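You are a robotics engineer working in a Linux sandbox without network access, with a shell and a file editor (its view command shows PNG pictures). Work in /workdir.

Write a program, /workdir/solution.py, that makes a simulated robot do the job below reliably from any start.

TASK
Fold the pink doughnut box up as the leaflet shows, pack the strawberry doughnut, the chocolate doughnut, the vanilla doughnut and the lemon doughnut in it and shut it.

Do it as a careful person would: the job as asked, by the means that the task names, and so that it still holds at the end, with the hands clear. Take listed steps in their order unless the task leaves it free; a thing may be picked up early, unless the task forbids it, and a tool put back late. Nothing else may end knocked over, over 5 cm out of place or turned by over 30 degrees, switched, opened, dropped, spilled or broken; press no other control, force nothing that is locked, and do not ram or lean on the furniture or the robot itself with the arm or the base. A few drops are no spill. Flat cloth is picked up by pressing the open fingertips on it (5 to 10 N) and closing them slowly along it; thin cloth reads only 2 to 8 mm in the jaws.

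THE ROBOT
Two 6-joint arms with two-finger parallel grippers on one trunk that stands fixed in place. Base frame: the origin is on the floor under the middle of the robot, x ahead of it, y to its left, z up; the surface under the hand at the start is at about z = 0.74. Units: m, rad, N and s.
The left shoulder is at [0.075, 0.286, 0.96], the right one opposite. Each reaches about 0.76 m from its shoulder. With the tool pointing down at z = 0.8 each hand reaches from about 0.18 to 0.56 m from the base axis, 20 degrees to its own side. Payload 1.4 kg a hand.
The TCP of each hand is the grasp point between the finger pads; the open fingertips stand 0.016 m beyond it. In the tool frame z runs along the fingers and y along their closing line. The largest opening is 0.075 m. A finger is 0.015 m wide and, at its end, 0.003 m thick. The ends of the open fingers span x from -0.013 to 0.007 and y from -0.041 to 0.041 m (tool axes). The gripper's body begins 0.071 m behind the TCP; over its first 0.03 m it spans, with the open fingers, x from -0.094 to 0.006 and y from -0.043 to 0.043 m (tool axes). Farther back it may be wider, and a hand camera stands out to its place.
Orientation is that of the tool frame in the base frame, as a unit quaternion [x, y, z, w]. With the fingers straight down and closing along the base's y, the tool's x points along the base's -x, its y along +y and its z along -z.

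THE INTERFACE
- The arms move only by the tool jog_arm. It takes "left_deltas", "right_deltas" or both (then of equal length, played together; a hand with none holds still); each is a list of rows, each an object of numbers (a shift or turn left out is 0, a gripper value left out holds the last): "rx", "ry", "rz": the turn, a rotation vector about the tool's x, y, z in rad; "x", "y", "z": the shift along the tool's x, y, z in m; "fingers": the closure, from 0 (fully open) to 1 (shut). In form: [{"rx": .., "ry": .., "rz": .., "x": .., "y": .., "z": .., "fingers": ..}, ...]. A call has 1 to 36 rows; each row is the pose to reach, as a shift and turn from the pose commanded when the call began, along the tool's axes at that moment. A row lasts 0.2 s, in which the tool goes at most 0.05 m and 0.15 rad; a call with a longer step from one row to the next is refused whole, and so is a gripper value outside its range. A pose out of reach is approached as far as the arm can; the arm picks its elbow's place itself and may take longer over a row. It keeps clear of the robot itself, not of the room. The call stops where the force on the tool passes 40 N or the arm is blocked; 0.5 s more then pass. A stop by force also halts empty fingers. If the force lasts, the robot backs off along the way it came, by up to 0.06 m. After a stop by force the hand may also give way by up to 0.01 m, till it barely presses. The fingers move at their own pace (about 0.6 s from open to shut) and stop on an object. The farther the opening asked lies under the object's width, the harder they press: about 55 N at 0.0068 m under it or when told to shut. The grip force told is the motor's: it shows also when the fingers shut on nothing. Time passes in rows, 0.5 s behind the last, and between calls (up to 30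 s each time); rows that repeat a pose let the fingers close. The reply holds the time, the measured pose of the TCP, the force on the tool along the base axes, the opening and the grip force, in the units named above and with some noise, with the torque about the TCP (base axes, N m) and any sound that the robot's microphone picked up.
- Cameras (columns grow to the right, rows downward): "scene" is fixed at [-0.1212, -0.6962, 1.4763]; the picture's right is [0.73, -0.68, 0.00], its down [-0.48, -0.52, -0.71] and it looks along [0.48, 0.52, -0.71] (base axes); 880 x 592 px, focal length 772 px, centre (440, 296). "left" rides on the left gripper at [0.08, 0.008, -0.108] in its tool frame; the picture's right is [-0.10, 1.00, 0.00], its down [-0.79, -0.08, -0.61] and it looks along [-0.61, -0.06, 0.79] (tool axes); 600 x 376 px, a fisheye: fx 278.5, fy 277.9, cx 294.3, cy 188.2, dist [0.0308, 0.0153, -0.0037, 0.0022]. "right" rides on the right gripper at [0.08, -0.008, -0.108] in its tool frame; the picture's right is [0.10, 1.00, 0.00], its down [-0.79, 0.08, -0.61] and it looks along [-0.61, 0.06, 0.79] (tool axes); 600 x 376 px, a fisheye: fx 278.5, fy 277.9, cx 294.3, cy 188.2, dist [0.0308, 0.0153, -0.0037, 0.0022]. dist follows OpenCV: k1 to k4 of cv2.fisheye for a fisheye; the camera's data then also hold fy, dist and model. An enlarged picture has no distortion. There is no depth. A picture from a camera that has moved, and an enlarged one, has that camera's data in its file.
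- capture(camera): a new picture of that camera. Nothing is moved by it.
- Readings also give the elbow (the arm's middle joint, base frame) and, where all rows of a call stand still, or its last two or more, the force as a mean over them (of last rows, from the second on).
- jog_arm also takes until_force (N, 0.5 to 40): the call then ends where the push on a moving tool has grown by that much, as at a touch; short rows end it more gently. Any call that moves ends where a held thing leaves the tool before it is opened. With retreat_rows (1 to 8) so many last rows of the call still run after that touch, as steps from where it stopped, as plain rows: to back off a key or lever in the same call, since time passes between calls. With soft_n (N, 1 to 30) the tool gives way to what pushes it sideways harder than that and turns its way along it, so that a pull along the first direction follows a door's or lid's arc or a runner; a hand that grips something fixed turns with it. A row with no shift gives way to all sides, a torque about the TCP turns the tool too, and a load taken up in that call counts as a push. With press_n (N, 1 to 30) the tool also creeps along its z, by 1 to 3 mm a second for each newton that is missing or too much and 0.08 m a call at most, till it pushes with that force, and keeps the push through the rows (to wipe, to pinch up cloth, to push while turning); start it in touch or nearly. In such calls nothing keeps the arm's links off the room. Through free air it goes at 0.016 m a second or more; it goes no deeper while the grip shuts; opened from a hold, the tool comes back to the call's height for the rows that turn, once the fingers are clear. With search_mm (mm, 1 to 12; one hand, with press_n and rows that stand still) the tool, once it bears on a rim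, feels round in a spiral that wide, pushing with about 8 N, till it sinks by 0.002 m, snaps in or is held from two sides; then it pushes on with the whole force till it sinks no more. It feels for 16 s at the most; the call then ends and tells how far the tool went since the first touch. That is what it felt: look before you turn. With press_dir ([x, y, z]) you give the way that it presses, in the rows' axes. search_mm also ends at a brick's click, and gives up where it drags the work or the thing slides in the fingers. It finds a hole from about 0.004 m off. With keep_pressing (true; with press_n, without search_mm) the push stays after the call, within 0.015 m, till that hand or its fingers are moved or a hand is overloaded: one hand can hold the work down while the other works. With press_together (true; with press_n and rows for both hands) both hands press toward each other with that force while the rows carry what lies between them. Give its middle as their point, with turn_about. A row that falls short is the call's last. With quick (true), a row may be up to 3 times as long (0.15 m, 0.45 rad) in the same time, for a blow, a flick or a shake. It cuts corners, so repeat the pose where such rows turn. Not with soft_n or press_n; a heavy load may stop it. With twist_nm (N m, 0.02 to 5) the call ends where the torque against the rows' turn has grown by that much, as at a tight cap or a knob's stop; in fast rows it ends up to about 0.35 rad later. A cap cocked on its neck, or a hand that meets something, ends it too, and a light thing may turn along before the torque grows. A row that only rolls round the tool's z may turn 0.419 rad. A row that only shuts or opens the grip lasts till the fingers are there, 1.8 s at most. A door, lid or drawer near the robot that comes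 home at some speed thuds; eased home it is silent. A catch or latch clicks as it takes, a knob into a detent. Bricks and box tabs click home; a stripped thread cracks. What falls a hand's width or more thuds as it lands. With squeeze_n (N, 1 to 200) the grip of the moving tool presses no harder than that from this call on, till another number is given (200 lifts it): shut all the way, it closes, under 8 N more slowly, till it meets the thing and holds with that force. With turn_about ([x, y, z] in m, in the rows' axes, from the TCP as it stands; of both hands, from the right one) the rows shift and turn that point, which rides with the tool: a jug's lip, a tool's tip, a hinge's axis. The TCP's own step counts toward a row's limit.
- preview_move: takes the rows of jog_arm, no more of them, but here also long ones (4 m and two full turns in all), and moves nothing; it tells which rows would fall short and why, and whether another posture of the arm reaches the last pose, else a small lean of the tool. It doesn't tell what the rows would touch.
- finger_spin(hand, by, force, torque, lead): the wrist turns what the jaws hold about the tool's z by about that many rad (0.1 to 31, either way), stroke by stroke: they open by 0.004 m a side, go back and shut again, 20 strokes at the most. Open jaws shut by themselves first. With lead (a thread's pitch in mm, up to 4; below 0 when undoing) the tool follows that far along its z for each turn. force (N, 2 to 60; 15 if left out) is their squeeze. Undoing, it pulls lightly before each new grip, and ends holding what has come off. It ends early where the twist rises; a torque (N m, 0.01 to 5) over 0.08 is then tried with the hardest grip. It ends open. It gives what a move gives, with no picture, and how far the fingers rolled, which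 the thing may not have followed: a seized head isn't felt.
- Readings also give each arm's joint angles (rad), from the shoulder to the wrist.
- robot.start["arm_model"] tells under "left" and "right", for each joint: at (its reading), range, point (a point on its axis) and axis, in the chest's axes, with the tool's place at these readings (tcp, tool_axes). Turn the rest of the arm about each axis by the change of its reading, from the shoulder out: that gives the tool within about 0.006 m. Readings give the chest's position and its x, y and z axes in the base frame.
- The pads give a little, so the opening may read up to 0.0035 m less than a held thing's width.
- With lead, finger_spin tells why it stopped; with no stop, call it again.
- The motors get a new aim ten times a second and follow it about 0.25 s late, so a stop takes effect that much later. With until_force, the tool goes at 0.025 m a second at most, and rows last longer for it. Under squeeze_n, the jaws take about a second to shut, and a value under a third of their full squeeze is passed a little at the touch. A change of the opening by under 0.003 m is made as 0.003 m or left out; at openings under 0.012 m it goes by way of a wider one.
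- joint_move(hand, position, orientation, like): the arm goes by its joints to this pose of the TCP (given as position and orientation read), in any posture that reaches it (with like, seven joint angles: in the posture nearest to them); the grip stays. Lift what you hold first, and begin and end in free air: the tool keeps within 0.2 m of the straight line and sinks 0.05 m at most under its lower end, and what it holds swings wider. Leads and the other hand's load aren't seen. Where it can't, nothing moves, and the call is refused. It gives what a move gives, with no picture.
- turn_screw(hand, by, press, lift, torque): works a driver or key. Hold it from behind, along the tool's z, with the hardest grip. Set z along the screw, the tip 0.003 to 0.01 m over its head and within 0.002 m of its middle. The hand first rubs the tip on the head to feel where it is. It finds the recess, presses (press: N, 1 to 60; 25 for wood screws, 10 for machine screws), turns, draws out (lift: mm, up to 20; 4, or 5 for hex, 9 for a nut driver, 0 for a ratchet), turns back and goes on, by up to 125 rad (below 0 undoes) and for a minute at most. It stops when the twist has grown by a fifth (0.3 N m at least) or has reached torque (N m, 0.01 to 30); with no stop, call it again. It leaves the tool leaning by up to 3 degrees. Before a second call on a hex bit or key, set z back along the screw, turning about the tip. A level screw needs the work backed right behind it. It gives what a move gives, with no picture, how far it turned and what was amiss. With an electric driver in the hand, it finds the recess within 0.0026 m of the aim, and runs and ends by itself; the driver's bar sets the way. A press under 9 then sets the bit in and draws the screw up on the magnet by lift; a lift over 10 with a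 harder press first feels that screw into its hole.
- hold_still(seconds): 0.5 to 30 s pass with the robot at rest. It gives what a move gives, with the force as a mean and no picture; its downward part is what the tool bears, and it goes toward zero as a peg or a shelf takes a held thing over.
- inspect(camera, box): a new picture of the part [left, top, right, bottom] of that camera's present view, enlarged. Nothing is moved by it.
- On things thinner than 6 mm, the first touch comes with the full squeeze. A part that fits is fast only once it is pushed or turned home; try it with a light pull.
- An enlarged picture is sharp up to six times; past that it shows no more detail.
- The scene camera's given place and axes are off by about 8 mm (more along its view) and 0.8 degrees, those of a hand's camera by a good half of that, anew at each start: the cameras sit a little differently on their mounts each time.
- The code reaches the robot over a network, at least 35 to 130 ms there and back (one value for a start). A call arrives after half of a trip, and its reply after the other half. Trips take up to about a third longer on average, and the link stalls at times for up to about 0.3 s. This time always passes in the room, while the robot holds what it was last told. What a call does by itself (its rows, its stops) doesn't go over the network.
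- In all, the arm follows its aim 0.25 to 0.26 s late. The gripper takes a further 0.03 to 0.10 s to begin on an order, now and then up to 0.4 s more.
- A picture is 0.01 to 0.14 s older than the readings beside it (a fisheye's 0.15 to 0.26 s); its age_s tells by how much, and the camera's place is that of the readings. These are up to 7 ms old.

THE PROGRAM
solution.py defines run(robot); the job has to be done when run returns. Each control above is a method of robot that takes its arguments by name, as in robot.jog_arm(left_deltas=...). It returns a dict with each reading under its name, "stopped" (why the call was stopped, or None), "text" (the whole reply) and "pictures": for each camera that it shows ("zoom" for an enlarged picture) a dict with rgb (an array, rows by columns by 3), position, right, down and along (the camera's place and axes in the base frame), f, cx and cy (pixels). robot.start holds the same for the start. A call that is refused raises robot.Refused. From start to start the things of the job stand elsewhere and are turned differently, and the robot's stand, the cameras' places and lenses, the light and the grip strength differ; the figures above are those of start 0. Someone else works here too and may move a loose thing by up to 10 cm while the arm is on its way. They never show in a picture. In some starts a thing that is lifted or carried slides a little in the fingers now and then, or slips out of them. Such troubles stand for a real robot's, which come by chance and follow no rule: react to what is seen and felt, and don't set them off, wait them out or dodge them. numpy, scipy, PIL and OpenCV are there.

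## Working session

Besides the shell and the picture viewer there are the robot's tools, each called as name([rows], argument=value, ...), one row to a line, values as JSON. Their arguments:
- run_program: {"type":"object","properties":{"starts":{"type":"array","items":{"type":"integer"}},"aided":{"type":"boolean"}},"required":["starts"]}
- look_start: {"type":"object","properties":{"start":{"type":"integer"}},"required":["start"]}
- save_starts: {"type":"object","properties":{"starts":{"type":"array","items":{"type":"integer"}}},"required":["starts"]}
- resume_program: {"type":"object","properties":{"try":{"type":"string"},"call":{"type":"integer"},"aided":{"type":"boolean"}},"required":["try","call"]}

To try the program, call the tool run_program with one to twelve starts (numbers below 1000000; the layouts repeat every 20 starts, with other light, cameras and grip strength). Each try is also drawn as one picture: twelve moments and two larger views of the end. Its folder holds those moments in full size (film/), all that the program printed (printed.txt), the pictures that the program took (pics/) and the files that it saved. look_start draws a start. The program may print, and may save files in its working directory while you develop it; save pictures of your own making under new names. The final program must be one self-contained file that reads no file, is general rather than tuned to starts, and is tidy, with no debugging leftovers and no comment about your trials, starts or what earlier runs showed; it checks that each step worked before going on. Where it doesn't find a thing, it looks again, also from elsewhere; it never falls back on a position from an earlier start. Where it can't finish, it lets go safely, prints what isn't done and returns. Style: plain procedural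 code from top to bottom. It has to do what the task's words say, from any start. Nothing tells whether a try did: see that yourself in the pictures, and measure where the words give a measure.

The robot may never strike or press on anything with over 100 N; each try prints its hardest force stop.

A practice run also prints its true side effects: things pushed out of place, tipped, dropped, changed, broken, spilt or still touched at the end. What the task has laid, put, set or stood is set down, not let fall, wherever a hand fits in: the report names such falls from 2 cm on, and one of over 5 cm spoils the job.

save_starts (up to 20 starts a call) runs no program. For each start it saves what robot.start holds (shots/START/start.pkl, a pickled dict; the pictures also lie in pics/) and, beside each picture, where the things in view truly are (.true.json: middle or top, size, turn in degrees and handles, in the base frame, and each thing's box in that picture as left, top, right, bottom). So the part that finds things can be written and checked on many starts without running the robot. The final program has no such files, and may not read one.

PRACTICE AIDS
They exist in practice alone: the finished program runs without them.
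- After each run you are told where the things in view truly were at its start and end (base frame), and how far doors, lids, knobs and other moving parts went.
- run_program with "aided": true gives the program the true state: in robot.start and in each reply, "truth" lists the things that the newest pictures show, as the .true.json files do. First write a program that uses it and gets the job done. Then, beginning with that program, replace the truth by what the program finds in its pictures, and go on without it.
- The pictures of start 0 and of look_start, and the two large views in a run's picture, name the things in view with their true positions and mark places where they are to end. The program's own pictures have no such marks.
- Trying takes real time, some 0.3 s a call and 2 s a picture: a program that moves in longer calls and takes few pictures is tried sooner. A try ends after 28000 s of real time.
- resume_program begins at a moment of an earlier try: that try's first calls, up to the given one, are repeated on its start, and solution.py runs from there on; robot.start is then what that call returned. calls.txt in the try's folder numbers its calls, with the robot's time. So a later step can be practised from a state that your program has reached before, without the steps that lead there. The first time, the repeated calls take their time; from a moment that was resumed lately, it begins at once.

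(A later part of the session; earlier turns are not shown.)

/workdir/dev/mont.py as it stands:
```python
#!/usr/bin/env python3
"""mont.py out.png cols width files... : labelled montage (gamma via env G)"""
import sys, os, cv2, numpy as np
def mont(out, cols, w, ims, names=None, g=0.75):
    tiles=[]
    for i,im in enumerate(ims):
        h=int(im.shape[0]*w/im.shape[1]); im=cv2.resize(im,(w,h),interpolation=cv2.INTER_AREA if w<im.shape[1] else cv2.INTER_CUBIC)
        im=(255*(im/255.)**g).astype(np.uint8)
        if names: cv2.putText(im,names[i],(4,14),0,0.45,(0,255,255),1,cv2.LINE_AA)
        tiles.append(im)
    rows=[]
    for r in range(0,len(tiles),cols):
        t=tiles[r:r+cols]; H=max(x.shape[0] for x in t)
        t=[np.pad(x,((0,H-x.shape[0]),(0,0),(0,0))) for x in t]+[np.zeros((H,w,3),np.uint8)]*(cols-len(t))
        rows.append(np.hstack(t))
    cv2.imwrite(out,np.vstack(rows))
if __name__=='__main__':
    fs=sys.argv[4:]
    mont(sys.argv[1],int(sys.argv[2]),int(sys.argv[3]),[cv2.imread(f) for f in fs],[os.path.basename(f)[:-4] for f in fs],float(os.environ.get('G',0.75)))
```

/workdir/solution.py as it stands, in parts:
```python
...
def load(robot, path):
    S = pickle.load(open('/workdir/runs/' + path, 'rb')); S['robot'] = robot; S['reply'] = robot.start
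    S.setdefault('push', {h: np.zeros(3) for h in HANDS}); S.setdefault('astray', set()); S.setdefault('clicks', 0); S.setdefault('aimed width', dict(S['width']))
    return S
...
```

```bash
cd /workdir; cat src/f_fold.py src/g_ears.py src/h_front.py
```

```text
# ---------------------------------------------------------------- folding a panel that lies on the table
# A crease keeps only a part of the angle at which it is held for some seconds, so each fold goes well past its mark.

CREASE_TIME, CREASE_TORQUE = 5.0, 0.22


def kept(degrees):
    """The angle to which a crease springs back from this one."""
    return max(0.0, 0.68 * (degrees - 17))


def panel_length(name):
    """How far the middle of a panel's free edge lies from its crease."""
    return {"side": 0.0474, "inner": 0.0449, "flap": 0.0392}[name.split()[-1]]


def straddle_pose(H, side, inner, width, tilt, height=CARD / 2):
    """Jaws across the crease of frame H, the inner pad's tip so far out from it, the hand's top tilted inward."""
    R = folded(tilt)[:3, :3]
    return H @ tool_pose((inner, 0, height) + R[:, 0] * width / 2, -R[:, 2], (0, side, 0))


def straddle_push(H, down, inward, arm=0.0, lift=0.0):
    """A push down at `arm` inward of the fingertips' middle, one inward, and a torque that folds."""
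    return np.r_[-down * UP - inward * H[:3, 0], -(arm * down + lift) * H[:3, 1]]


def about_crease(H, T, degrees):
    return H @ folded(degrees) @ inverse(H) @ T


def best_side(H):
    """Which way along the crease the hand's camera has to stand for the arm to be most at ease."""
    return max((1, -1), key=lambda side: min(backward("right", straddle_pose(H, side, 0, 0.05, tilt))[1]
                                             for tilt in (0, 20, 35)))


def widest_turn(H, T, most, push):
    """How far, up to `most`, the right hand can turn about the crease while it pushes."""
    for degrees in np.arange(most, 20, -2):
        q, room = backward("right", about_crease(H, T, degrees))
        if room > 0.05 and room_at(q + push_torques("right", q, push) / STIFFNESS) > 0.04:
            return degrees
    return 20.0


def hover_at(S, name):
    """Bring the right hand over a crease and look at it from there."""
    for _ in range(3):
        H = crease_frame(S, name)
        travel(S, "right", straddle_pose(H, best_side(H), -0.02, 0.07, 0, 0.065), 0.07, height=0.065)
        box_may_have_moved(S, 0.003)
        seen = look(S, "right")
        compare(S, 'hover')  #dev
        if not seen:
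            look(S, "scene")
        elif np.linalg.norm(crease_frame(S, name)[:3, 3] - H[:3, 3]) < 0.015:
            return True
    return False


def land(S, T, width):
    """Set the right hand's fingertips down lightly."""
    return (glide(S, "right", shifted(T, 0.012 * UP), width)
            and follow(S, "right", between(true_tool(S, "right"), T, 2) + [T], pushes=[0 * UP, 0 * UP, -5 * UP]))


def bite(S, name, most):
    """Press one fingertip into the crease, close the other on the panel's edge, and turn both about the crease."""
    H, angle = crease_frame(S, name), degrees_of(S, name)
    side, flat = best_side(H), angle < 6
    edge = apply(folded(angle), (panel_length(name), 0, -CARD / 2))[0]
    inner, tilt, share = (0.001, -3.6, 0.7) if flat else (-0.001, -2.0, 1.0)
    width = edge - inner
    if not (land(S, straddle_pose(H, side, inner - 0.008, width + 0.012, 0.85 * tilt), width + 0.012)
            and follow(S, "right", [straddle_pose(H, side, inner - 0.002, width, tilt)] * 3,
                       (width + 0.006, width), pushes=[-5 * UP] * 3, rest=0)):
        return withdraw(S, "right")
    middle = tip_of(inverse(H) @ true_tool(S, "right"))[0]
    H = H @ frame(p=(middle + S["width"]["right"] / 2 - edge - 0.001, 0, 0))
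    T = straddle_pose(H, side, inner, width, tilt)
    pressing = [straddle_push(H, down, inward, share * width / 2) for down, inward in ((12, 0), (28, 0), (28, 6))]
    if follow(S, "right", [T] * 6, [width] * 4 + [width - 0.004], pushes=pressing + pressing[-1:] * 3, rest=0):
        trace(S, 'shut', name)  #dev
        turns = np.linspace(0, widest_turn(H, T, most, -20 * UP), 7)[1:]
        pushes = [straddle_push(H, 28 - d / 5, 6 - d / 8, width / 2 * np.cos(np.radians(d)), CREASE_TORQUE) for d in turns]
        if follow(S, "right", [about_crease(H, T, d) for d in turns], pushes=pushes, rest=0):
            trace(S, 'turned %.0f' % turns[-1], name)  #dev
            wait(S, CREASE_TIME - 1)
            trace(S, 'held', name)  #dev
        expect_crease(S, name, kept(angle + turns[-1]), 10)
    withdraw(S, "right", width + np.array([-0.004, -0.004, 0.003, 0.009, 0.015]))


def raise_edge(S, name, degrees, most=44):
    """Bite till the panel stays at least so far up."""
    for _ in range(7):
        if not hover_at(S, name):
            return False
        if degrees_of(S, name) >= degrees:
            return True
        bite(S, name, most)
    return False


def clamp(S, name, depth=0.012):
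    """Close the jaws on the faces of a panel that stands part way up, which brings it upright."""
    H, angle = crease_frame(S, name), degrees_of(S, name)
    side, tilt = best_side(H), -np.clip(50 - angle, 3, 18)
    edge = apply(folded(angle), (panel_length(name), 0, -CARD / 2))
    rise = max(0.0, edge[0] * np.sin(np.radians(-tilt)) - 0.001)
    inner = rise / np.tan(np.radians(angle)) - 0.002
    gap = edge[0] - inner + 0.014
    if not land(S, straddle_pose(H, side, inner - 0.006, gap, -3, CARD / 2 + 0.5 * rise), gap):
        return False
    widths = np.r_[gap - 0.008, np.linspace(gap - 0.014, PINCH, 7)]
    shares = np.minimum(widths / 0.025, 1)
    poses = [straddle_pose(H, side, share * (inner + CARD / 2) - CARD / 2, max(width, CARD), share * tilt,
                           share * (rise + CARD / 2) + (1 - share) * depth) for width, share in zip(widths, shares)]
    done = follow(S, "right", poses, widths, pushes=[-9 * share * UP for share in shares], rest=2)
    trace(S, 'clamped', name)  #dev
    return done and 0.0012 < S["width"]["right"] < 0.005


def note_held_box(S, name):
    """The upright panel lies between the jaws: move the estimate of the box there."""
    H = crease_frame(S, name)
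    T = inverse(H) @ true_tool(S, "right")
    tip = tip_of(T)
    S["x"][BOX_AT:BOX_AT + 2] += (tip[0] - tip[2] * T[0, 2] / T[2, 2]) * H[:2, 0]
    box_may_have_moved(S, 0.003)


def drag_box(S, goal):
    """Slide the box, held by a side, to this place and turn."""
    T = true_tool(S, "right")
    end = on_table(*goal) @ inverse(box_frame(S)) @ T
    count = int(max(np.linalg.norm(end[:3, 3] - T[:3, 3]) / 0.012, abs(goal[2] - S["x"][BOX_AT + 2]) / 0.04)) + 2
    follow(S, "right", between(T, end, count), pushes=[-2 * UP] * count, rest=2)
    B = true_tool(S, "right") @ inverse(T) @ box_frame(S)
    S["x"][BOX_AT:BOX_AT + 3] = B[0, 3], B[1, 3], np.arctan2(B[1, 0], B[0, 0])
    box_may_have_moved(S, 0.004)


def overfold_side(S, name):
    """Turn the held side far inward, let its crease set, and let go of it upright."""
    H = crease_frame(S, name)
    side = np.sign(true_tool(S, "right")[:3, 0] @ H[:3, 1])
    T = straddle_pose(H, side, -CARD / 2, CARD, 0, 0.013)
    push = straddle_push(H, 3, 0, lift=CREASE_TORQUE)
    turns = np.linspace(0, widest_turn(H, T, 54, push), 9)
    if follow(S, "right", [about_crease(H, T, d) for d in turns], pushes=[push] * 9):
        trace(S, 'over %.0f' % turns[-1], name)  #dev
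        wait(S, CREASE_TIME + 2)
        follow(S, "right", [about_crease(H, T, d) for d in np.r_[turns[-2::-1], -4]])
    expect_crease(S, name, kept(90 + turns[-1]), 6)
    follow(S, "right", [true_tool(S, "right")] * 2, (0.01, 0.02), rest=0)
    withdraw(S, "right")


def fold_side(S, name, goal=None):
    """Fold a side up; with a goal, use it as the handle by which the box is brought there."""
    for _ in range(4):
        if not raise_edge(S, name, 33):
            return False
        if degrees_of(S, name) > 76:
            return True
        if clamp(S, name):
            note_held_box(S, name)
            if goal is not None:
                drag_box(S, goal)
            overfold_side(S, name)
        else:
            expect_crease(S, name, degrees_of(S, name) + 5, 10)
            withdraw(S, "right", 0.05)
    return False


# ---------------------------------------------------------------- holding the box down, and folding the ears

def leaning(degrees, toward):
    """The fingers' direction when the hand's top leans so far toward this level direction."""
    return -np.cos(np.radians(degrees)) * UP - np.sin(np.radians(degrees)) * unit(np.r_[toward[:2], 0.0])


def hold_down(S, hand, T, width, force):
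    """Press the fingertips on the card, and leave them so."""
    return (travel(S, hand, shifted(T, 0.02 * UP), width)
            and follow(S, hand, between(true_tool(S, hand), T, 3) + [T] * 2,
                       pushes=[-share * force * UP for share in (0, 0, 0.3, 0.7, 1)]))


def end_grip(S, name, side, degrees):
    """Jaws on an ear's faces from above; the hand's camera stands beyond its end (side 1) or its crease (-1)."""
    F = crease_frame(S, name, degrees)
    down = -np.sign(F[2, 1])
    return F @ tool_pose((0.037 + 0.01 * side, -0.003 * down, 0), (0, down, 0), (side, 0, 0))


def roll_ear(S, name):
    """Take an ear from above, turn it far inward, let its crease set, and let go of it square to its side."""
    turns = np.linspace(degrees_of(S, name), 154, 21)
    side = max((1, -1), key=lambda side: min(backward("right", end_grip(S, name, side, d))[1] for d in turns))
    travel(S, "right", shifted(end_grip(S, name, side, turns[0]), 0.04 * UP), 0.024, height=0.075)
    if not look(S, "right"):
        return False
    compare(S, name)  #dev
    T = end_grip(S, name, side, degrees_of(S, name))
    if (glide(S, "right", T @ frame(p=(0, 0, -0.025)), rest=0) and glide(S, "right", T, rest=1)
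            and follow(S, "right", [T] * 2, PINCH) and S["width"]["right"] > 0.0012):
        trace(S, 'gripped', name)  #dev
        if follow(S, "right", [end_grip(S, name, side, d) for d in turns]):
            trace(S, 'rolled', name)  #dev
            wait(S, CREASE_TIME)
            follow(S, "right", [end_grip(S, name, side, d) for d in np.linspace(turns[-1], 90, 9)], rest=0)
        expect_crease(S, name, 88, 8)
    follow(S, "right", [true_tool(S, "right")] * 2, 0.016, rest=0)
    withdraw(S, "right", distance=0.045)
    return True


def fold_ears(S):
    """Fold the four ears in, while the left hand holds the blank by its front end."""
    for side, x in (("far", -0.07), ("near", 0.04)):
        T = box_frame(S) @ tool_pose((x, 0.178, CARD), leaning(42, (0, 1)), (-1, 0, 0))
        hold_down(S, "left", T, 0.0, 12)
        for name in (side + " back ear", side + " front ear"):
            roll_ear(S, name)
        if side == "far":
            travel(S, "right", shifted(end_grip(S, "near back ear", -1, 0), 0.04 * UP), 0.024, height=0.075)
        withdraw(S, "left")


# ---------------------------------------------------------------- the front wall

# The left hand's way over the front wall: its inner fingertip's y and z and its opening in mm, and its lean in degrees.
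SWEEP = np.array([(206, 4, 0, 40), (186, 4, 0, 40), (184, 17, 0, 40), (179, 35, 0, 40), (168, 52, 0, 40),
                  (153, 65, 0, 40), (137, 74, 10, 40), (120, 80, 22, 40), (101, 84, 35, 40), (84, 83, 47, 40),
                  (73, 76, 55, 40), (66, 66, 56, 40), (62, 55, 53, 32)], float)
# And on down, astride the wall, with the downward push in N.
CATCH = np.array([(63, 43, 46, 24, 6), (65, 31, 39, 17, 9), (68, 21, 34, 12, 12), (75, 15, 26, 10, 12)], float)
DESCENT = np.array([(76, 8, 24, 0, 13), (78, 4, 22, 0, 15), (83, 4, 16, 0, 11), (86, 4, 12.5, 0, 8)], float)


def front_pose(S, y, z, width, lean):
    """The left hand across the front wall (in mm): it leans outward or, to leave room, toward the near side."""
    T = tool_pose((0.004, y / 1000, z / 1000), leaning(lean, (0, 1)), (-1, 0, 0), (0, 0, 0))
    corner = np.array([0.005, -np.sign(T[1, 1]) * width / 2000, TIP])
    return box_frame(S) @ T @ frame(turn((0, -1, 0), np.radians(30 * (1 - lean / 40)))) @ frame(p=-corner)


def halved(stations):
    """The stations after the first, with one more between each two."""
    steps = np.arange(0.5, len(stations) - 0.9, 0.5)
    return np.column_stack([np.interp(steps, range(len(stations)), column) for column in stations.T])


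def push_down_astride(S, stations):
    for *station, down in stations:
        if not follow(S, "left", [front_pose(S, *station)] * 2, station[2] / 1000, [-down * UP] * 2):
            return False
        ftrace(S, '%d %d' % tuple(station[:2]))  #dev
    return True


def sweep_front(S):
    """Lift the front wall by its lip, curl its inner wall over the ears, and end astride both."""
    if not travel(S, "left", front_pose(S, 206, 35, 0, 40), 0.0):
        return False
    box_may_have_moved(S, 0.002)
    look(S, "left")
    compare(S, 'front')  #dev
    stations = halved(SWEEP)
    if not (glide(S, "left", front_pose(S, *SWEEP[0]))
            and lead(S, "left", [front_pose(S, *station) for station in stations], stations[:, 2] / 1000)
            and push_down_astride(S, CATCH)):
        return False
    for name, degrees, doubt in (("front", 90.5, 1), ("top", 30, 12), ("inner", 120, 6),
                                 ("near side", 86, 2), ("far side", 86, 2)):
        expect_crease(S, name, degrees, doubt)
    return True


def draw_box(S, goal):
    """Slide the box by its front wall to this place and turn, and go down astride that wall."""
    start, poses = S["x"][BOX_AT:BOX_AT + 3].copy(), []
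    height = 1000 * (tip_of(true_tool(S, "left"))[2] - TABLE)
    for share in np.r_[np.linspace(0, 1, 9), 1]:
        S["x"][BOX_AT:BOX_AT + 3] = start + share * (goal - start)
        poses.append(front_pose(S, 78, height, 20, 10 * (1 - share)))
    S["push"]["left"] = -3 * UP
    lead(S, "left", poses, 0.02, most=8)
    ftrace(S, 'drawn')  #dev
    return push_down_astride(S, DESCENT) and tip_of(true_tool(S, "left"))[2] < TABLE + 0.015


def press_tabs(S):
    """Press on the front wall's top with the right hand, the left one setting the inner wall, till both tabs click."""
    def pose(y, z):
        return box_frame(S) @ tool_pose((0.062, y, z), leaning(24, (1, -1)), (-0.5, -1, 0), (-0.003, 0, TIP))

    S["clicks"] = 0
    expect_crease(S, "top", 50, 10)
    box_may_have_moved(S, 0.007)
    travel(S, "right", pose(0.03, 0.075), 0.0, height=0.07)
    for _ in range(3):
        glide(S, "right", pose(0.088, 0.075))
        box_may_have_moved(S, 0.002)
        look(S, "right")
        compare(S, 'press')  #dev
        glide(S, "right", pose(0.089, 0.063))
        settle(S, "right", pose(0.089, 0.061))
        if follow(S, "right", [pose(0.089, 0.052)] * 8, pushes=-np.outer((3, 6, 10, 15, 20, 24, 27, 27), UP)):
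            print(tip(S, 'right'), S['reply']['right_wrist_force'], end=' '); angles(S)  #dev
            for width in (0.006, 0.0125, 0.006, 0.016):
                if S["clicks"] < 2:
                    play(S, {"left": [S["aim"]["left"]] * 4}, {"left": width})
                    angles(S, width)  #dev
        withdraw(S, "right", distance=0.025)
        expect_crease(S, "top", 75, 8)
        expect_crease(S, "inner", 103, 8)
        if S["clicks"] >= 2:
            break
    travel(S, "right", pose(-0.05, 0.1), height=0.07)
    return S["clicks"] >= 2


def hold_floor(S):
    T = box_frame(S) @ tool_pose((0, -0.05, CARD), leaning(25, (0, -1)), (0, -1, 0))
    return hold_down(S, "right", T, 0.07, 22)
```

```bash
cd /workdir; cat src/i_lid.py dev/dbg.py dev/geo.py dev/off.py dev/exp29.py dev/exp30.py mk.sh
```

```text
# ---------------------------------------------------------------- the back wall, the lid's wings and its flap

# The right fingertips' y and z in mm: under the flap and up with the lid, down behind it, and up with the back wall.
LID_SWEEP = np.array([(-382, 2), (-348, 2), (-347, 25), (-343, 55), (-330, 95), (-305, 140), (-265, 178), (-215, 195),
                      (-195, 145), (-180, 85), (-165, 30), (-156, 6), (-144, 4)], float)
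BACK_SWEEP = np.array([(-134, 4), (-130, 12), (-128, 22), (-123, 29), (-116, 33), (-107, 35), (-99, 35), (-94, 35)], float)


def behind_box(S, y, z):
    """The shut right hand behind the box (in mm); far back it leans toward the near side as well, to spare its reach."""
    aside = np.interp(y, (-300, -200), (0.75, 0.15))
    return box_frame(S) @ tool_pose((0, y / 1000, z / 1000), leaning(47, (-aside, -1)), (-1, aside, 0))


def tip_box(S, T, degrees, push):
    """With the left hand at T on the front wall, tip the box's rear up."""
    B = box_frame(S)
    poses = [swing(apply(B, (0, 0.098, 0)), B[:3, 0], -np.radians(d)) @ T for d in degrees]
    return follow(S, "left", poses, pushes=[np.array(push, float)] * len(poses), rest=2)


def raise_back(S):
    """Tip the box so that the right hand gets under the lid and the back wall, and push that up against the ears."""
    if not travel(S, "right", behind_box(S, -382, 35), 0.0):
        return False
    box_may_have_moved(S, 0.003)
    look(S, "right")
    compare(S, 'behind')  #dev
    T = true_tool(S, "left")
    tip_box(S, T, (0, 0, 2, 4, 6, 8), (0, 0, -12))
    angles(S, 'tipped', ('front', 'back', 'lid', 'flap'))  #dev
    glide(S, "right", behind_box(S, *LID_SWEEP[0]), rest=0)
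    follow(S, "right", [behind_box(S, *station) for station in halved(LID_SWEEP)], rest=0)
    angles(S, 'under', ('front', 'back', 'lid', 'flap')); print(tip(S, 'right'))  #dev
    lead(S, "right", [behind_box(S, *station) for station in BACK_SWEEP[:3]], 0.0, most=6)
    angles(S, 'lifted', ('front', 'back', 'lid', 'flap')); print(tip(S, 'right'), S['push']['right'])  #dev
    tip_box(S, T, (6, 4, 2, 0, -1), (0, -3, -22))
    angles(S, 'level', ('front', 'back', 'lid', 'flap')); print(tip(S, 'right'))  #dev
    lead(S, "right", [behind_box(S, *station) for station in BACK_SWEEP[[3, 4, 5, 6, 7, 7]]], 0.0, most=11)
    wait(S, CREASE_TIME)
    angles(S, 'up', ('front', 'back', 'lid', 'flap')); print(tip(S, 'right'), S['push']['right']); snap(S, (0, -0.15, 0.03), 0.22)  #dev
    follow(S, "right", [behind_box(S, *station) for station in ((-105, 33), (-125, 30), (-160, 30), (-200, 45), (-250, 70))])
    angles(S, 'rest', ('front', 'back', 'lid', 'flap'))  #dev
    expect_crease(S, "back", 52, 8)
    expect_crease(S, "lid", 12, 8)
    return True


def lid_top(S):
    """How high over the table the fingertips pass clear of the lid and its flap."""
    F = panel_frames(crease_angles(S))
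    return max(apply(F[name], (0, y, 0))[2] for name, y in (("lid", -0.327), ("flap", -0.366))) + 0.025


def wing_grip(S, name, side, slant, degrees, above=0.0):
    """Jaws on a wing's faces from above, the hand's top slanted out past its free edge; side is as for an ear."""
    F = crease_frame(S, name, degrees)
    up, a = np.sign(F[2, 1]), np.radians(slant)
    return F @ tool_pose((0.03, up * (0.058 + above), 0), (-np.sin(a), -up * np.cos(a), 0), (side, 0, 0), (-0.003, 0, TIP))


def plan_roll(S, name):
    """The grip that turns a wing farthest from where it stands: side, slant, first and last angle."""
    now, plans = degrees_of(S, name), []
    for side, slant, most in ((1, 20, 135), (1, 30, 148), (1, 42, 156), (-1, -10, 60), (-1, 0, 125), (-1, 12, 146),
                              (-1, 20, 153), (-1, 28, 156)):
        turns = np.linspace(now, most, 20)
        fits = [backward("right", wing_grip(S, name, side, slant, d))[1] > 0.04 for d in turns]
        first = int(np.argmax(fits))
        if fits[first] and turns[first] < now + 32:
            last = turns[first + np.argmin(fits[first:] + [False]) - 1]
            plans.append((last - 0.2 * (turns[first] - now), side, slant, turns[first], last))
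    return max(plans)[1:] if plans else None


def roll_wing(S, name):
    """Take a wing from above, turn it as far inward as the wrist goes, let its crease set, and let go."""
    plan = plan_roll(S, name)
    print(name, np.round(plan))  #dev
    if plan is None:
        return False
    side, slant, first, last = plan
    now = degrees_of(S, name)
    width = 0.034 + 0.0004 * (first - now)
    travel(S, "right", wing_grip(S, name, side, slant, first, 0.06), width, height=lid_top(S))
    for crease, doubt in (("back", 3), ("lid", 5), (name, 6)):
        expect_crease(S, crease, degrees_of(S, crease), doubt)
    box_may_have_moved(S, 0.002)
    seen = look(S, "right")
    compare(S, name + ' lid')  #dev
    if not seen or abs(degrees_of(S, name) - now) > 15:
        return seen
    now = degrees_of(S, name)
    T = wing_grip(S, name, side, slant, first)
    short = shifted(T, tip_of(wing_grip(S, name, side, slant, (now + first) / 2)) - tip_of(T))
    if not (glide(S, "right", short @ frame(p=(0, 0, -0.035)), rest=0) and glide(S, "right", short, rest=1)
            and follow(S, "right", between(short, T, 4), np.linspace(width, PINCH, 5)[1:], rest=2)):
        return withdraw(S, "right")
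    trace(S, 'gripped', name)  #dev
    if S["width"]["right"] > 0.0012:
        turns = np.linspace(first, last, int((last - first) / 7) + 2)
        if follow(S, "right", [wing_grip(S, name, side, slant, d) for d in turns]):
            wait(S, CREASE_TIME)
            trace(S, 'rolled', name); print(S['reply']['right_torque'], 1000 * (S['aim']['right'] - S['q']['right']), S['way']['right']); take(S, 'right')  #dev
            back = max(first, kept(last))
            follow(S, "right", [wing_grip(S, name, side, slant, d) for d in np.linspace(last, back, 9)], rest=0)
        expect_crease(S, name, kept(last), 8)
    T = true_tool(S, "right")
    follow(S, "right", [T] * 2 + [T @ frame(p=(0, 0, -d)) for d in (0.01, 0.025, 0.045)], (0.015, 0.03), rest=0)
    return True


# ---- dev helpers
import pickle
np.set_printoptions(precision=1, suppress=True, linewidth=200)
def keep(S, name='S'):
    print('ALERTS', ALERTS)
    pickle.dump({k: v for k, v in S.items() if k not in ('robot', 'reply', 'dbg')}, open(name + '.pkl', 'wb'))
def truth(S, r=None):
    r = r or S['robot'].capture(camera='scene')
    d = {}
    for t in r.get('truth', []):
        n = t['name'].replace('pink doughnut box', '').strip() or 'box'
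        n = n.replace('right', 'near').replace('left', 'far').replace(' wall', '').replace('wall ', '').replace('lid ', '')
        d[n] = t
    return d
def tell(S, label='', r=None):
    d = truth(S, r)
    b = d.get('box')
    print('%.0f' % S['reply']['time'], label, {k: v['now'] for k, v in d.items() if abs(v.get('now', 0)) > 0.5},
          (b['centre'], round((b['yaw'] + 360) % 360 - 180, 1), b['tilt']) if b else '')
    return d
def snap(S, point=(0, 0, 0.03), half=0.13):
    c = S.setdefault('scene0', {k: v for k, v in S['robot'].start['pictures']['scene'].items() if k != 'rgb'}) if 'scene0' not in S else S['scene0']
    P = apply(inverse(camera_frame(c)), apply(box_frame(S), point)); u, v = project(c, P); h = c['f'] * half / P[2]
    return S['robot'].inspect(camera='scene', box=[int(max(0, u - 1.486 * h)), int(max(0, v - h)), int(min(880, u + 1.486 * h)), int(min(592, v + h))])
def tip(S, hand, spot=(0, 0, TIP)):
    return 1000 * apply(inverse(box_frame(S)) @ true_tool(S, hand), spot)
def BP(S, point, fingers, front, spot=(0.0, 0.0, TIP)):
    return box_frame(S) @ tool_pose(np.array(point) / 1000, fingers, front, spot)
def lean(degrees, toward):
    """finger direction when the hand's top leans toward this horizontal direction"""
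    a = np.radians(degrees)
    return -np.cos(a) * UP - np.sin(a) * unit(np.r_[toward, 0.0])
def init_truth(S):
    t = truth(S, S['robot'].start)['box']
    for k, (v, s) in enumerate(zip((*t['centre'][:2], np.radians((t['yaw'] + 360) % 360 - 180)), (0.01, 0.01, 0.03))):
        expect(S, BOX_AT + k, v, s)
PARK = {'left': np.array([-0.3, 0.1, 1.5, 1.4, 0, 0]), 'right': np.array([-0.3, 0.1, 1.5, 1.4, 0, 0])}
def calibrate(S):
    for h in HANDS:
        print(h, share_found(fit_box(S, h, S['robot'].start['pictures'][h], 40)))
    print('scene', share_found(fit_box(S, 'scene', S['robot'].start['pictures']['scene'], 28)))
    for h, s in (('left', 1), ('right', -1)):
        o = 'left' if h == 'right' else 'right'
        swing_arms(S, {o: PARK[o]})
        for k, (p, f, x) in enumerate((((0, 60 * s, 130), lean(20, (0, s)), (-1, 0, 0)), ((-30, 60 * s, 90), lean(30, (-1, s)), (0, s, 0)), ((20, 40 * s, 80), lean(30, (.3, s)), (.7, s, 0)), ((-60, 40 * s, 70), lean(25, (-1, s * .5)), (-1, -.2 * s, 0)))):
            q, room = backward(h, BP(S, p, f, x))
            if room < 0.05:
                print('no reach', h, k); continue
            swing_arms(S, {h: q}, {h: 0.075 if k < 3 else 0.0}); learn_friction(S, h)
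            before = tip(S, h)
            print(h, k, 'miss', before - p, '%.2f' % share_found(fit_box(S, h, take(S, h), 28)), tip(S, h) - before, fit_fingertips(S, h) if k in (1, 3) else '')
        print(arm_errors(S, h)[:12] * 1000, S['drag'][h] * [[1000], [1]])
    print(S['x'][BOX_AT:BOX_AT + 3] * 1000)
def load(robot, path):
    S = pickle.load(open('/workdir/runs/' + path, 'rb')); S['robot'] = robot; S['reply'] = robot.start
    S.setdefault('push', {h: np.zeros(3) for h in HANDS}); S.setdefault('astray', set()); S.setdefault('clicks', 0); S.setdefault('aimed width', dict(S['width']))
    return S
def cal2(S):
    S['scene0'] = {k: v for k, v in S['robot'].start['pictures']['scene'].items() if k != 'rgb'}
    calibrate(S)
LOG = []; ALERTS = []
_note = note_readings
def note_readings(S, reply):
    _note(S, reply)
    if 'short' in reply.get('text', ''): print('TEXT', [l[:5] + l[52:170] for l in reply['text'].split('\n') if 'short' in l]); ALERTS.append('%.0f short' % reply['time'])
    if reply.get('stopped'): ALERTS.append('%.0f %s' % (reply['time'], reply['stopped'][:70]))
    if len(S['aim']) == 2:
        LOG.append({'reply': {k: v for k, v in reply.items() if k not in ('pictures', 'text')}, **{k: {h: np.copy(S[k][h]) for h in HANDS} for k in ('aim', 'q', 'way', 'push')}, 'x': S['x'].copy()})
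        pickle.dump(LOG, open('log.pkl', 'wb'))
def wrench(S, h):
    q = S['q'][h]; T, points, axes = arm_chain(h, q)
    J = np.c_[np.cross(axes, apply(T, (0, 0, TIP)) - points), axes]
    return np.linalg.solve(J, STIFFNESS * (S['aim'][h] - q))
def swing_arms(S, goals, widths=None):
    for h, q in goals.items(): travel(S, h, forward(h, q), widths and widths[h])
def trace(S, label, name=None, hand='right'):
    d = truth(S, S['reply']); b = d.get('box'); out = ['%.0f' % S['reply']['time'], label]
    if name:
        w = S['width'][hand]; T = inverse(crease_frame(S, name)) @ true_tool(S, hand)
        out += ['w %.1f' % (w * 1000), S['reply'][hand + '_gripper_force'], 1000 * apply(T, (0, 0, TIP)), S['reply'][hand + '_wrist_force'], d[name]['now'] if name in d else '?']
    if b: out += [1000 * (np.array(b['centre'][:2]) - S['x'][BOX_AT:BOX_AT + 2]), '%.0f' % ((b['yaw'] + 360) % 360 - 180 - np.degrees(S['x'][BOX_AT + 2]))]
    print(*out)
def compare(S, label=''):
    d = truth(S, S['reply']); b = d.get('box')
    print('%.0f' % S['reply']['time'], label, S.get('share'), ' '.join('%s %.0f/%.0f' % (k, degrees_of(S, k), v['now']) for k, v in d.items() if k in CREASES and (abs(v['now'] - degrees_of(S, k)) > 2.5 or k in label)),
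          S['x'][BOX_AT:BOX_AT + 2] * 1000, '%.1f' % np.degrees(S['x'][BOX_AT + 2]), (b['centre'][:2], (b['yaw'] + 360) % 360 - 180) if b else '')
def _blob():
    B = [(0.082, 0, -0.113, 0.026), (0.05, 0, -0.12, 0.014), (0.02, 0, -0.12, 0.014)]
    B += [(x, y, -0.09, 0.02) for x in (-0.075, -0.044, -0.013) for y in (-0.04, -0.013, 0.013, 0.04)]
    B += [(-0.044, 0, z, 0.036) for z in (-0.12, -0.145, -0.17, -0.195)]
    return np.array(B)
BLOB = _blob()
def spheres(hand, q, w):
    T, points, axes = arm_chain(hand, q)
    F = [(x, s * (w / 2 + r), z, r) for s in (1, -1) for z, r, xs in ((0.013, 0.002, (0.003, -0.011)), (0.0, 0.003, (0.002, -0.012, -0.024)), (-0.015, 0.005, (0, -0.018, -0.036)), (-0.035, 0.008, (-0.003, -0.027, -0.052)), (-0.055, 0.012, (-0.007, -0.037, -0.067))) for x in xs]
    B = np.r_[BLOB, F]
    arm = [np.r_[a + t * (b - a), r] for a, b, r in zip(points[1:4], points[2:5], (0.066, 0.056, 0.042)) for t in np.linspace(0, 1, 8)]
    return np.r_[np.c_[apply(T, B[:, :3]), B[:, 3]], arm]
def clearance(qs, ws):
    A, B = (spheres(h, qs[h], ws[h]) for h in HANDS)
    D = np.linalg.norm(A[:, None, :3] - B[None, :, :3], axis=2) - A[:, None, 3] - B[None, :, 3]
    return D.min(), np.unravel_index(D.argmin(), D.shape)
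_play = play
def play(S, aims, widths=None, **options):
    n = max(len(r) for r in aims.values())
    c = min(clearance({h: (aims[h][min(k, len(aims[h]) - 1)] if h in aims else S['q'][h]) + arm_errors(S, h)[:6] for h in HANDS}, S['width']) for k in range(n))
    if c[0] < 0.005: print('CLEARANCE %.0f' % (1000 * c[0]), [int(i) for i in c[1]])
    return _play(S, aims, widths, **options)
def ftrace(S, label):
    d = truth(S); b = d.get('box'); T = inverse(box_frame(S)) @ true_tool(S, 'left'); w = S['width']['left']
    tips = sorted([1000 * apply(T, (0.005, k * w / 2, TIP))[1:] for k in (1, -1)], key=lambda p: p[0])
    print(label, *tips, S['reply']['left_gripper_force'], [round(d[k]['now']) if k in d else '?' for k in ('front', 'top', 'inner')], 1000 * (np.array(b['centre'][:2]) - S['x'][BOX_AT:BOX_AT + 2]), (b['yaw'] + 360) % 360 - 180, b['tilt'])
def load_at(robot, run):
    """state of an earlier run at the moment from which this one resumes"""
    S = load(robot, run + '/S.pkl')
    L = pickle.load(open('/workdir/runs/' + run + '/log.pkl', 'rb'))
    e = min(L, key=lambda e: abs(e['reply']['time'] - robot.start['time']))
    print('resumed at', e['reply']['time'], robot.start['time'])
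    for k in ('aim', 'q', 'way', 'push'): S[k] = {h: np.copy(e[k][h]) for h in HANDS}
    S['x'] = e['x'].copy(); S['width'] = {h: e['reply'][h + '_grip_width'] for h in HANDS}; S['astray'] = set()
    return S
def noise(S):
    return [l[:200] for l in S['reply']['text'].split('\n') if not l.startswith(('left', 'right', 'chest', 'time', 'stops'))]
def set_truth(S, doubt=3):
    d = truth(S)
    for k, v in d.items():
        if k in CREASES: expect_crease(S, k, v['now'], doubt)
    b = d['box']
    for k, (v, s) in enumerate(zip((*b['centre'][:2], np.radians((b['yaw'] + 360) % 360 - 180)), (0.003, 0.003, 0.02))):
        expect(S, BOX_AT + k, v, s)
def angles(S, label='', names=('front', 'top', 'inner')):
    said = noise(S); d = truth(S); b = d.get('box')
    print('%.0f' % S['reply']['time'], label, [d[k]['now'] if k in d else '?' for k in names], 1000 * (np.array(b['centre'][:2]) - S['x'][BOX_AT:BOX_AT + 2]) if b else '', b and b['tilt'], *said)
from solution import *
def mk(x, y, **deg):
    S = {'x': np.r_[ARM_GUESS, ARM_GUESS, np.zeros(6), x, y, 0, np.zeros(len(CREASES))]}
    for k in ('near side', 'far side', 'near front ear', 'far front ear', 'near back ear', 'far back ear', 'front', 'top', 'inner'): deg.setdefault(k.replace(' ', '_'), 89.5)
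    for k, v in deg.items(): S['x'][CREASE_AT + CREASES.index(k.replace('_', ' '))] = np.radians(v)
    return S
def setdeg(S, k, v): S['x'][CREASE_AT + CREASES.index(k)] = np.radians(v)
def hand_points(w):
    P = []
    for z in np.arange(0.016, -0.072, -0.004):
        t = np.interp(-z, [-0.016, -0.007, 0, 0.012, 0.028, 0.048, 0.071], [0.0017, 0.0032, 0.0044, 0.0069, 0.0135, 0.022, 0.028])
        lo = np.interp(-z, [-0.016, 0.071], [-0.010, -0.094])
        for x in np.linspace(lo, 0.005, 8):
            for s in (1, -1): P += [(x, s * w / 2, z), (x, s * (w / 2 + t * (0.4 + 0.6 * (x - lo) / (0.005 - lo))), z)]
    P += [(x, y, z) for x in np.linspace(-0.094, 0.006, 8) for y in np.linspace(-0.043, 0.043, 9) for z in (-0.071, -0.085, -0.1)]
    P += [(0.082 + a, b, -0.113 + c) for a in (-0.02, 0.02) for b in (-0.02, 0.02) for c in (-0.02, 0.02)]
    return np.array(P)
def card_gap(S, T, w, names):
    """least distance from the hand to these panels (below 0: it passes through)"""
    P = apply(inverse(box_frame(S)) @ T, hand_points(w)); F = panel_frames(crease_angles(S)); out = {}
    for n in names:
        L = apply(inverse(F[n]), P); normals, offsets = sides_of(PANELS[n]['outline'])
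        d2 = (L[:, :2] @ normals.T - offsets).max(axis=1); dz = L[:, 2] - CARD / 2
        ins = d2 < 0
        if ins.any() and dz[ins].min() < 0 < dz[ins].max(): out[n] = -min(-dz[ins].min(), dz[ins].max()) - CARD / 2
        else: out[n] = np.hypot(np.maximum(d2, 0), dz).min() - CARD / 2
    return out
def stand_gap(hand, q, w=0.02):
    A = spheres(hand, q, w)[:47]
    return (np.hypot(np.hypot(np.maximum(A[:,0]-0.15,0), np.maximum(A[:,2]-0.893,0)), np.maximum(np.abs(A[:,1])-0.43,0)) - A[:,3]).min()
def spans(ok, xs):
    out, a = [], None
    for o, x in zip(list(ok) + [False], list(xs) + [None]):
        if o and a is None: a = x
        if o: b = x
        if not o and a is not None: out.append('%d-%d' % (a, b)); a = None
    return ','.join(out) or '-'
def depth_gap(S, T, w, names):
    """gap between each finger (or the body) and the panels, by the side of the card on which most of it lies"""
    H = hand_points(w); P = apply(inverse(box_frame(S)) @ T, H); F = panel_frames(crease_angles(S)); out = 1.0
    groups = [(H[:, 2] > -0.0705) & (H[:, 1] > 0), (H[:, 2] > -0.0705) & (H[:, 1] < 0), H[:, 2] <= -0.0705]
    for n in names:
        L = apply(inverse(F[n]), P); normals, offsets = sides_of(PANELS[n]['outline'])
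        d2 = (L[:, :2] @ normals.T - offsets).max(axis=1); dz = L[:, 2] - CARD / 2
        for g in groups:
            ins = g & (d2 < 0)
            if ins.any(): out = min(out, max(max(dz[ins].min(), -dz[ins].max()) - CARD / 2, d2[ins].min()))
            out = min(out, np.hypot(np.maximum(d2[g], 0), np.maximum(np.abs(dz[g]) - CARD / 2, 0)).min())
    return out
# offline helpers: replay looks
from solution import *
import json, glob, sys, copy, time
from PIL import Image
def pic(path):
    d = json.load(open(path[:-4] + '.json')); d = {k: (np.array(v) if isinstance(v, list) else v) for k, v in d.items()}
    d['rgb'] = np.array(Image.open(path).convert('RGB')); return d
def state_at(run, path):
    S = pickle.load(open('runs/%s/S.pkl' % run, 'rb')); L = pickle.load(open('runs/%s/log.pkl' % run, 'rb')); p = pic(path)
    h = 'left' if 'left' in path else 'right'
    if 'scene' in path: e = L[-1]
    else: e = min(L, key=lambda e: np.linalg.norm((tool_read(e['reply'], h) @ S['mount'][h])[:3, 3] - p['position']))
    for k in ('aim', 'q', 'way', 'push', 'x'): S[k] = copy.deepcopy(e[k])
    S['reply'] = e['reply']
    return S, p
def draw(S, p, out, k=2):
    im = cv2.resize(p['rgb'], None, fx=k, fy=k)[..., ::-1].copy(); px, w, shown, panel = S['dbg']
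    for q, a, s in zip(px, w, shown):
        if s: cv2.circle(im, (int((q[0] + .5) * k), int((q[1] + .5) * k)), 2, (0, 200, 0) if a > .3 else (0, 0, 255), -1)
    cv2.imwrite(out, im)
def run(robot):
    S = load(robot, '045_start2/S.pkl')
    expect_crease(S, 'back', 40, 3); expect_crease(S, 'lid', 26, 4)
    travel(S, 'right', raised(behind_box(S, -270, 70), 0.2), height=0.1)
    for name in ('near wing', 'far wing'):
        for _ in range(2):
            roll_wing(S, name)
    travel(S, 'right', raised(true_tool(S, 'right'), lid_top(S) + 0.02))
    look(S, 'right'); compare(S, 'near wing far wing lid back'); angles(S, '', ('near wing', 'far wing', 'lid', 'back')); snap(S, (0, -0.15, 0.1), 0.2)
    keep(S)
def run(robot):
    S = new_state(robot); rng = np.random.default_rng(1); out = []
    travel(S, 'left', forward('left', np.array([0.5, 0.1, 1.5, 1.4, 0, 0])))
    travel(S, 'right', tool_pose((0.34, -0.3, 0.93), (0, 0, -1), (-0.3, -1, 0)))
    back = inverse(forward('right', S['aim']['right']))
    while len(out) < 500:
        az, lz = rng.uniform(0, 2 * np.pi, 2)
        T = tool_pose((rng.uniform(0.18, 0.3), rng.uniform(-0.45, -0.18), rng.uniform(0.76, 0.95)), leaning(rng.uniform(0, 45), (np.cos(lz), np.sin(lz))), (np.cos(az), np.sin(az), 0))
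        q, room = backward('right', T)
        if room < 0.1: continue
        qs = np.linspace(S['aim']['right'], q, 5)[1:]
        r = robot.preview_move(right_deltas=[dict(zip(("x", "y", "z", "rx", "ry", "rz"), untwist(back @ forward('right', v)).tolist())) for v in qs])
        out.append((q, r['text']))
    pickle.dump(out, open('probe.pkl', 'wb'))
#!/bin/sh
cd /workdir; cat src/[a-y]_*.py dev/dbg.py "$@" > solution.py; python3 -c "import solution"
```

```bash
cd /workdir; cat > a.py <<'E'
from solution import *
import collections
P = pickle.load(open('runs/047_start2/probe.pkl','rb'))
print(len(P))
c = collections.Counter(re.sub(r'[-\d.]+', '#', t)[:300] for q, t in P)
for k, v in c.most_common(12): print(v, repr(k))
E
python3 a.py; python3 dev/mont.py /tmp/m.png 2 700 runs/046_start2/film/*11*.png start0/pics/000_scene.png 2>/dev/null; ls runs/046_start2 runs/046_start2/film runs/046_start2/pics
```

```text
500
371 'every row is in reach'
42 "right hand would fall short: row # (row #: the arm would meet the robot's body; short by # m and # rad; no clear posture reaches the last pose from here; it does with the tool turned by [#, #, #] rad about the base axes)"
38 'right hand would fall short: row # (row #: joint # at its end (# is at the shoulder); short by # m and # rad; another posture of the arm reaches the last pose)'
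22 "right hand would fall short: row # (row #: the arm would meet the robot's body; short by # m and # rad; no clear posture reaches the last pose from here)"
6 "right hand would fall short: row #, # (row #: the arm would meet the robot's body; short by # m and # rad; no clear posture reaches the last pose from here)"
6 "right hand would fall short: row # (row #: the arm would meet the robot's body; short by # m and # rad; another posture of the arm reaches the last pose)"
6 "right hand would fall short: row #, # (row #: the arm would meet the robot's body; short by # m and # rad; no clear posture reaches the last pose from here; it does with the tool turned by [#, #, #] rad about the base axes)"
4 'right hand would fall short: row # (row #: joint # at its end (# is at the shoulder); short by # m and # rad; no clear posture reaches the last pose from here; it does with the tool turned by [#, #, #] rad about the base axes)'
3 'right hand would fall short: row #, # (row #: joint # at its end (# is at the shoulder); short by # m and # rad; another posture of the arm reaches the last pose)'
2 "right hand would fall short: row #, #, # (row #: the arm would meet the robot's body; short by # m and # rad; no clear posture reaches the last pose from here)"
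runs/046_start2:
S.pkl
calls.txt
film
film.png
log.pkl
pics
printed.txt
solution.py

runs/046_start2/film:
00_473s.png
01_473s.png
02_498s.png
03_498s.png
04_525s.png
05_525s.png
06_555s.png
07_555s.png
08_584s.png
09_584s.png
10_584s.png
11_584s.png

runs/046_start2/pics:
341_right.json
341_right.png
344_right.json
344_right.png
346_right.json
346_right.png
356_right.json
356_right.png
362_right.json
362_right.png
367_right.json
367_right.png
373_right.json
373_right.png
377_right.json
377_right.png
378_scene.json
378_scene.png
379_zoom.json
379_zoom.png
```

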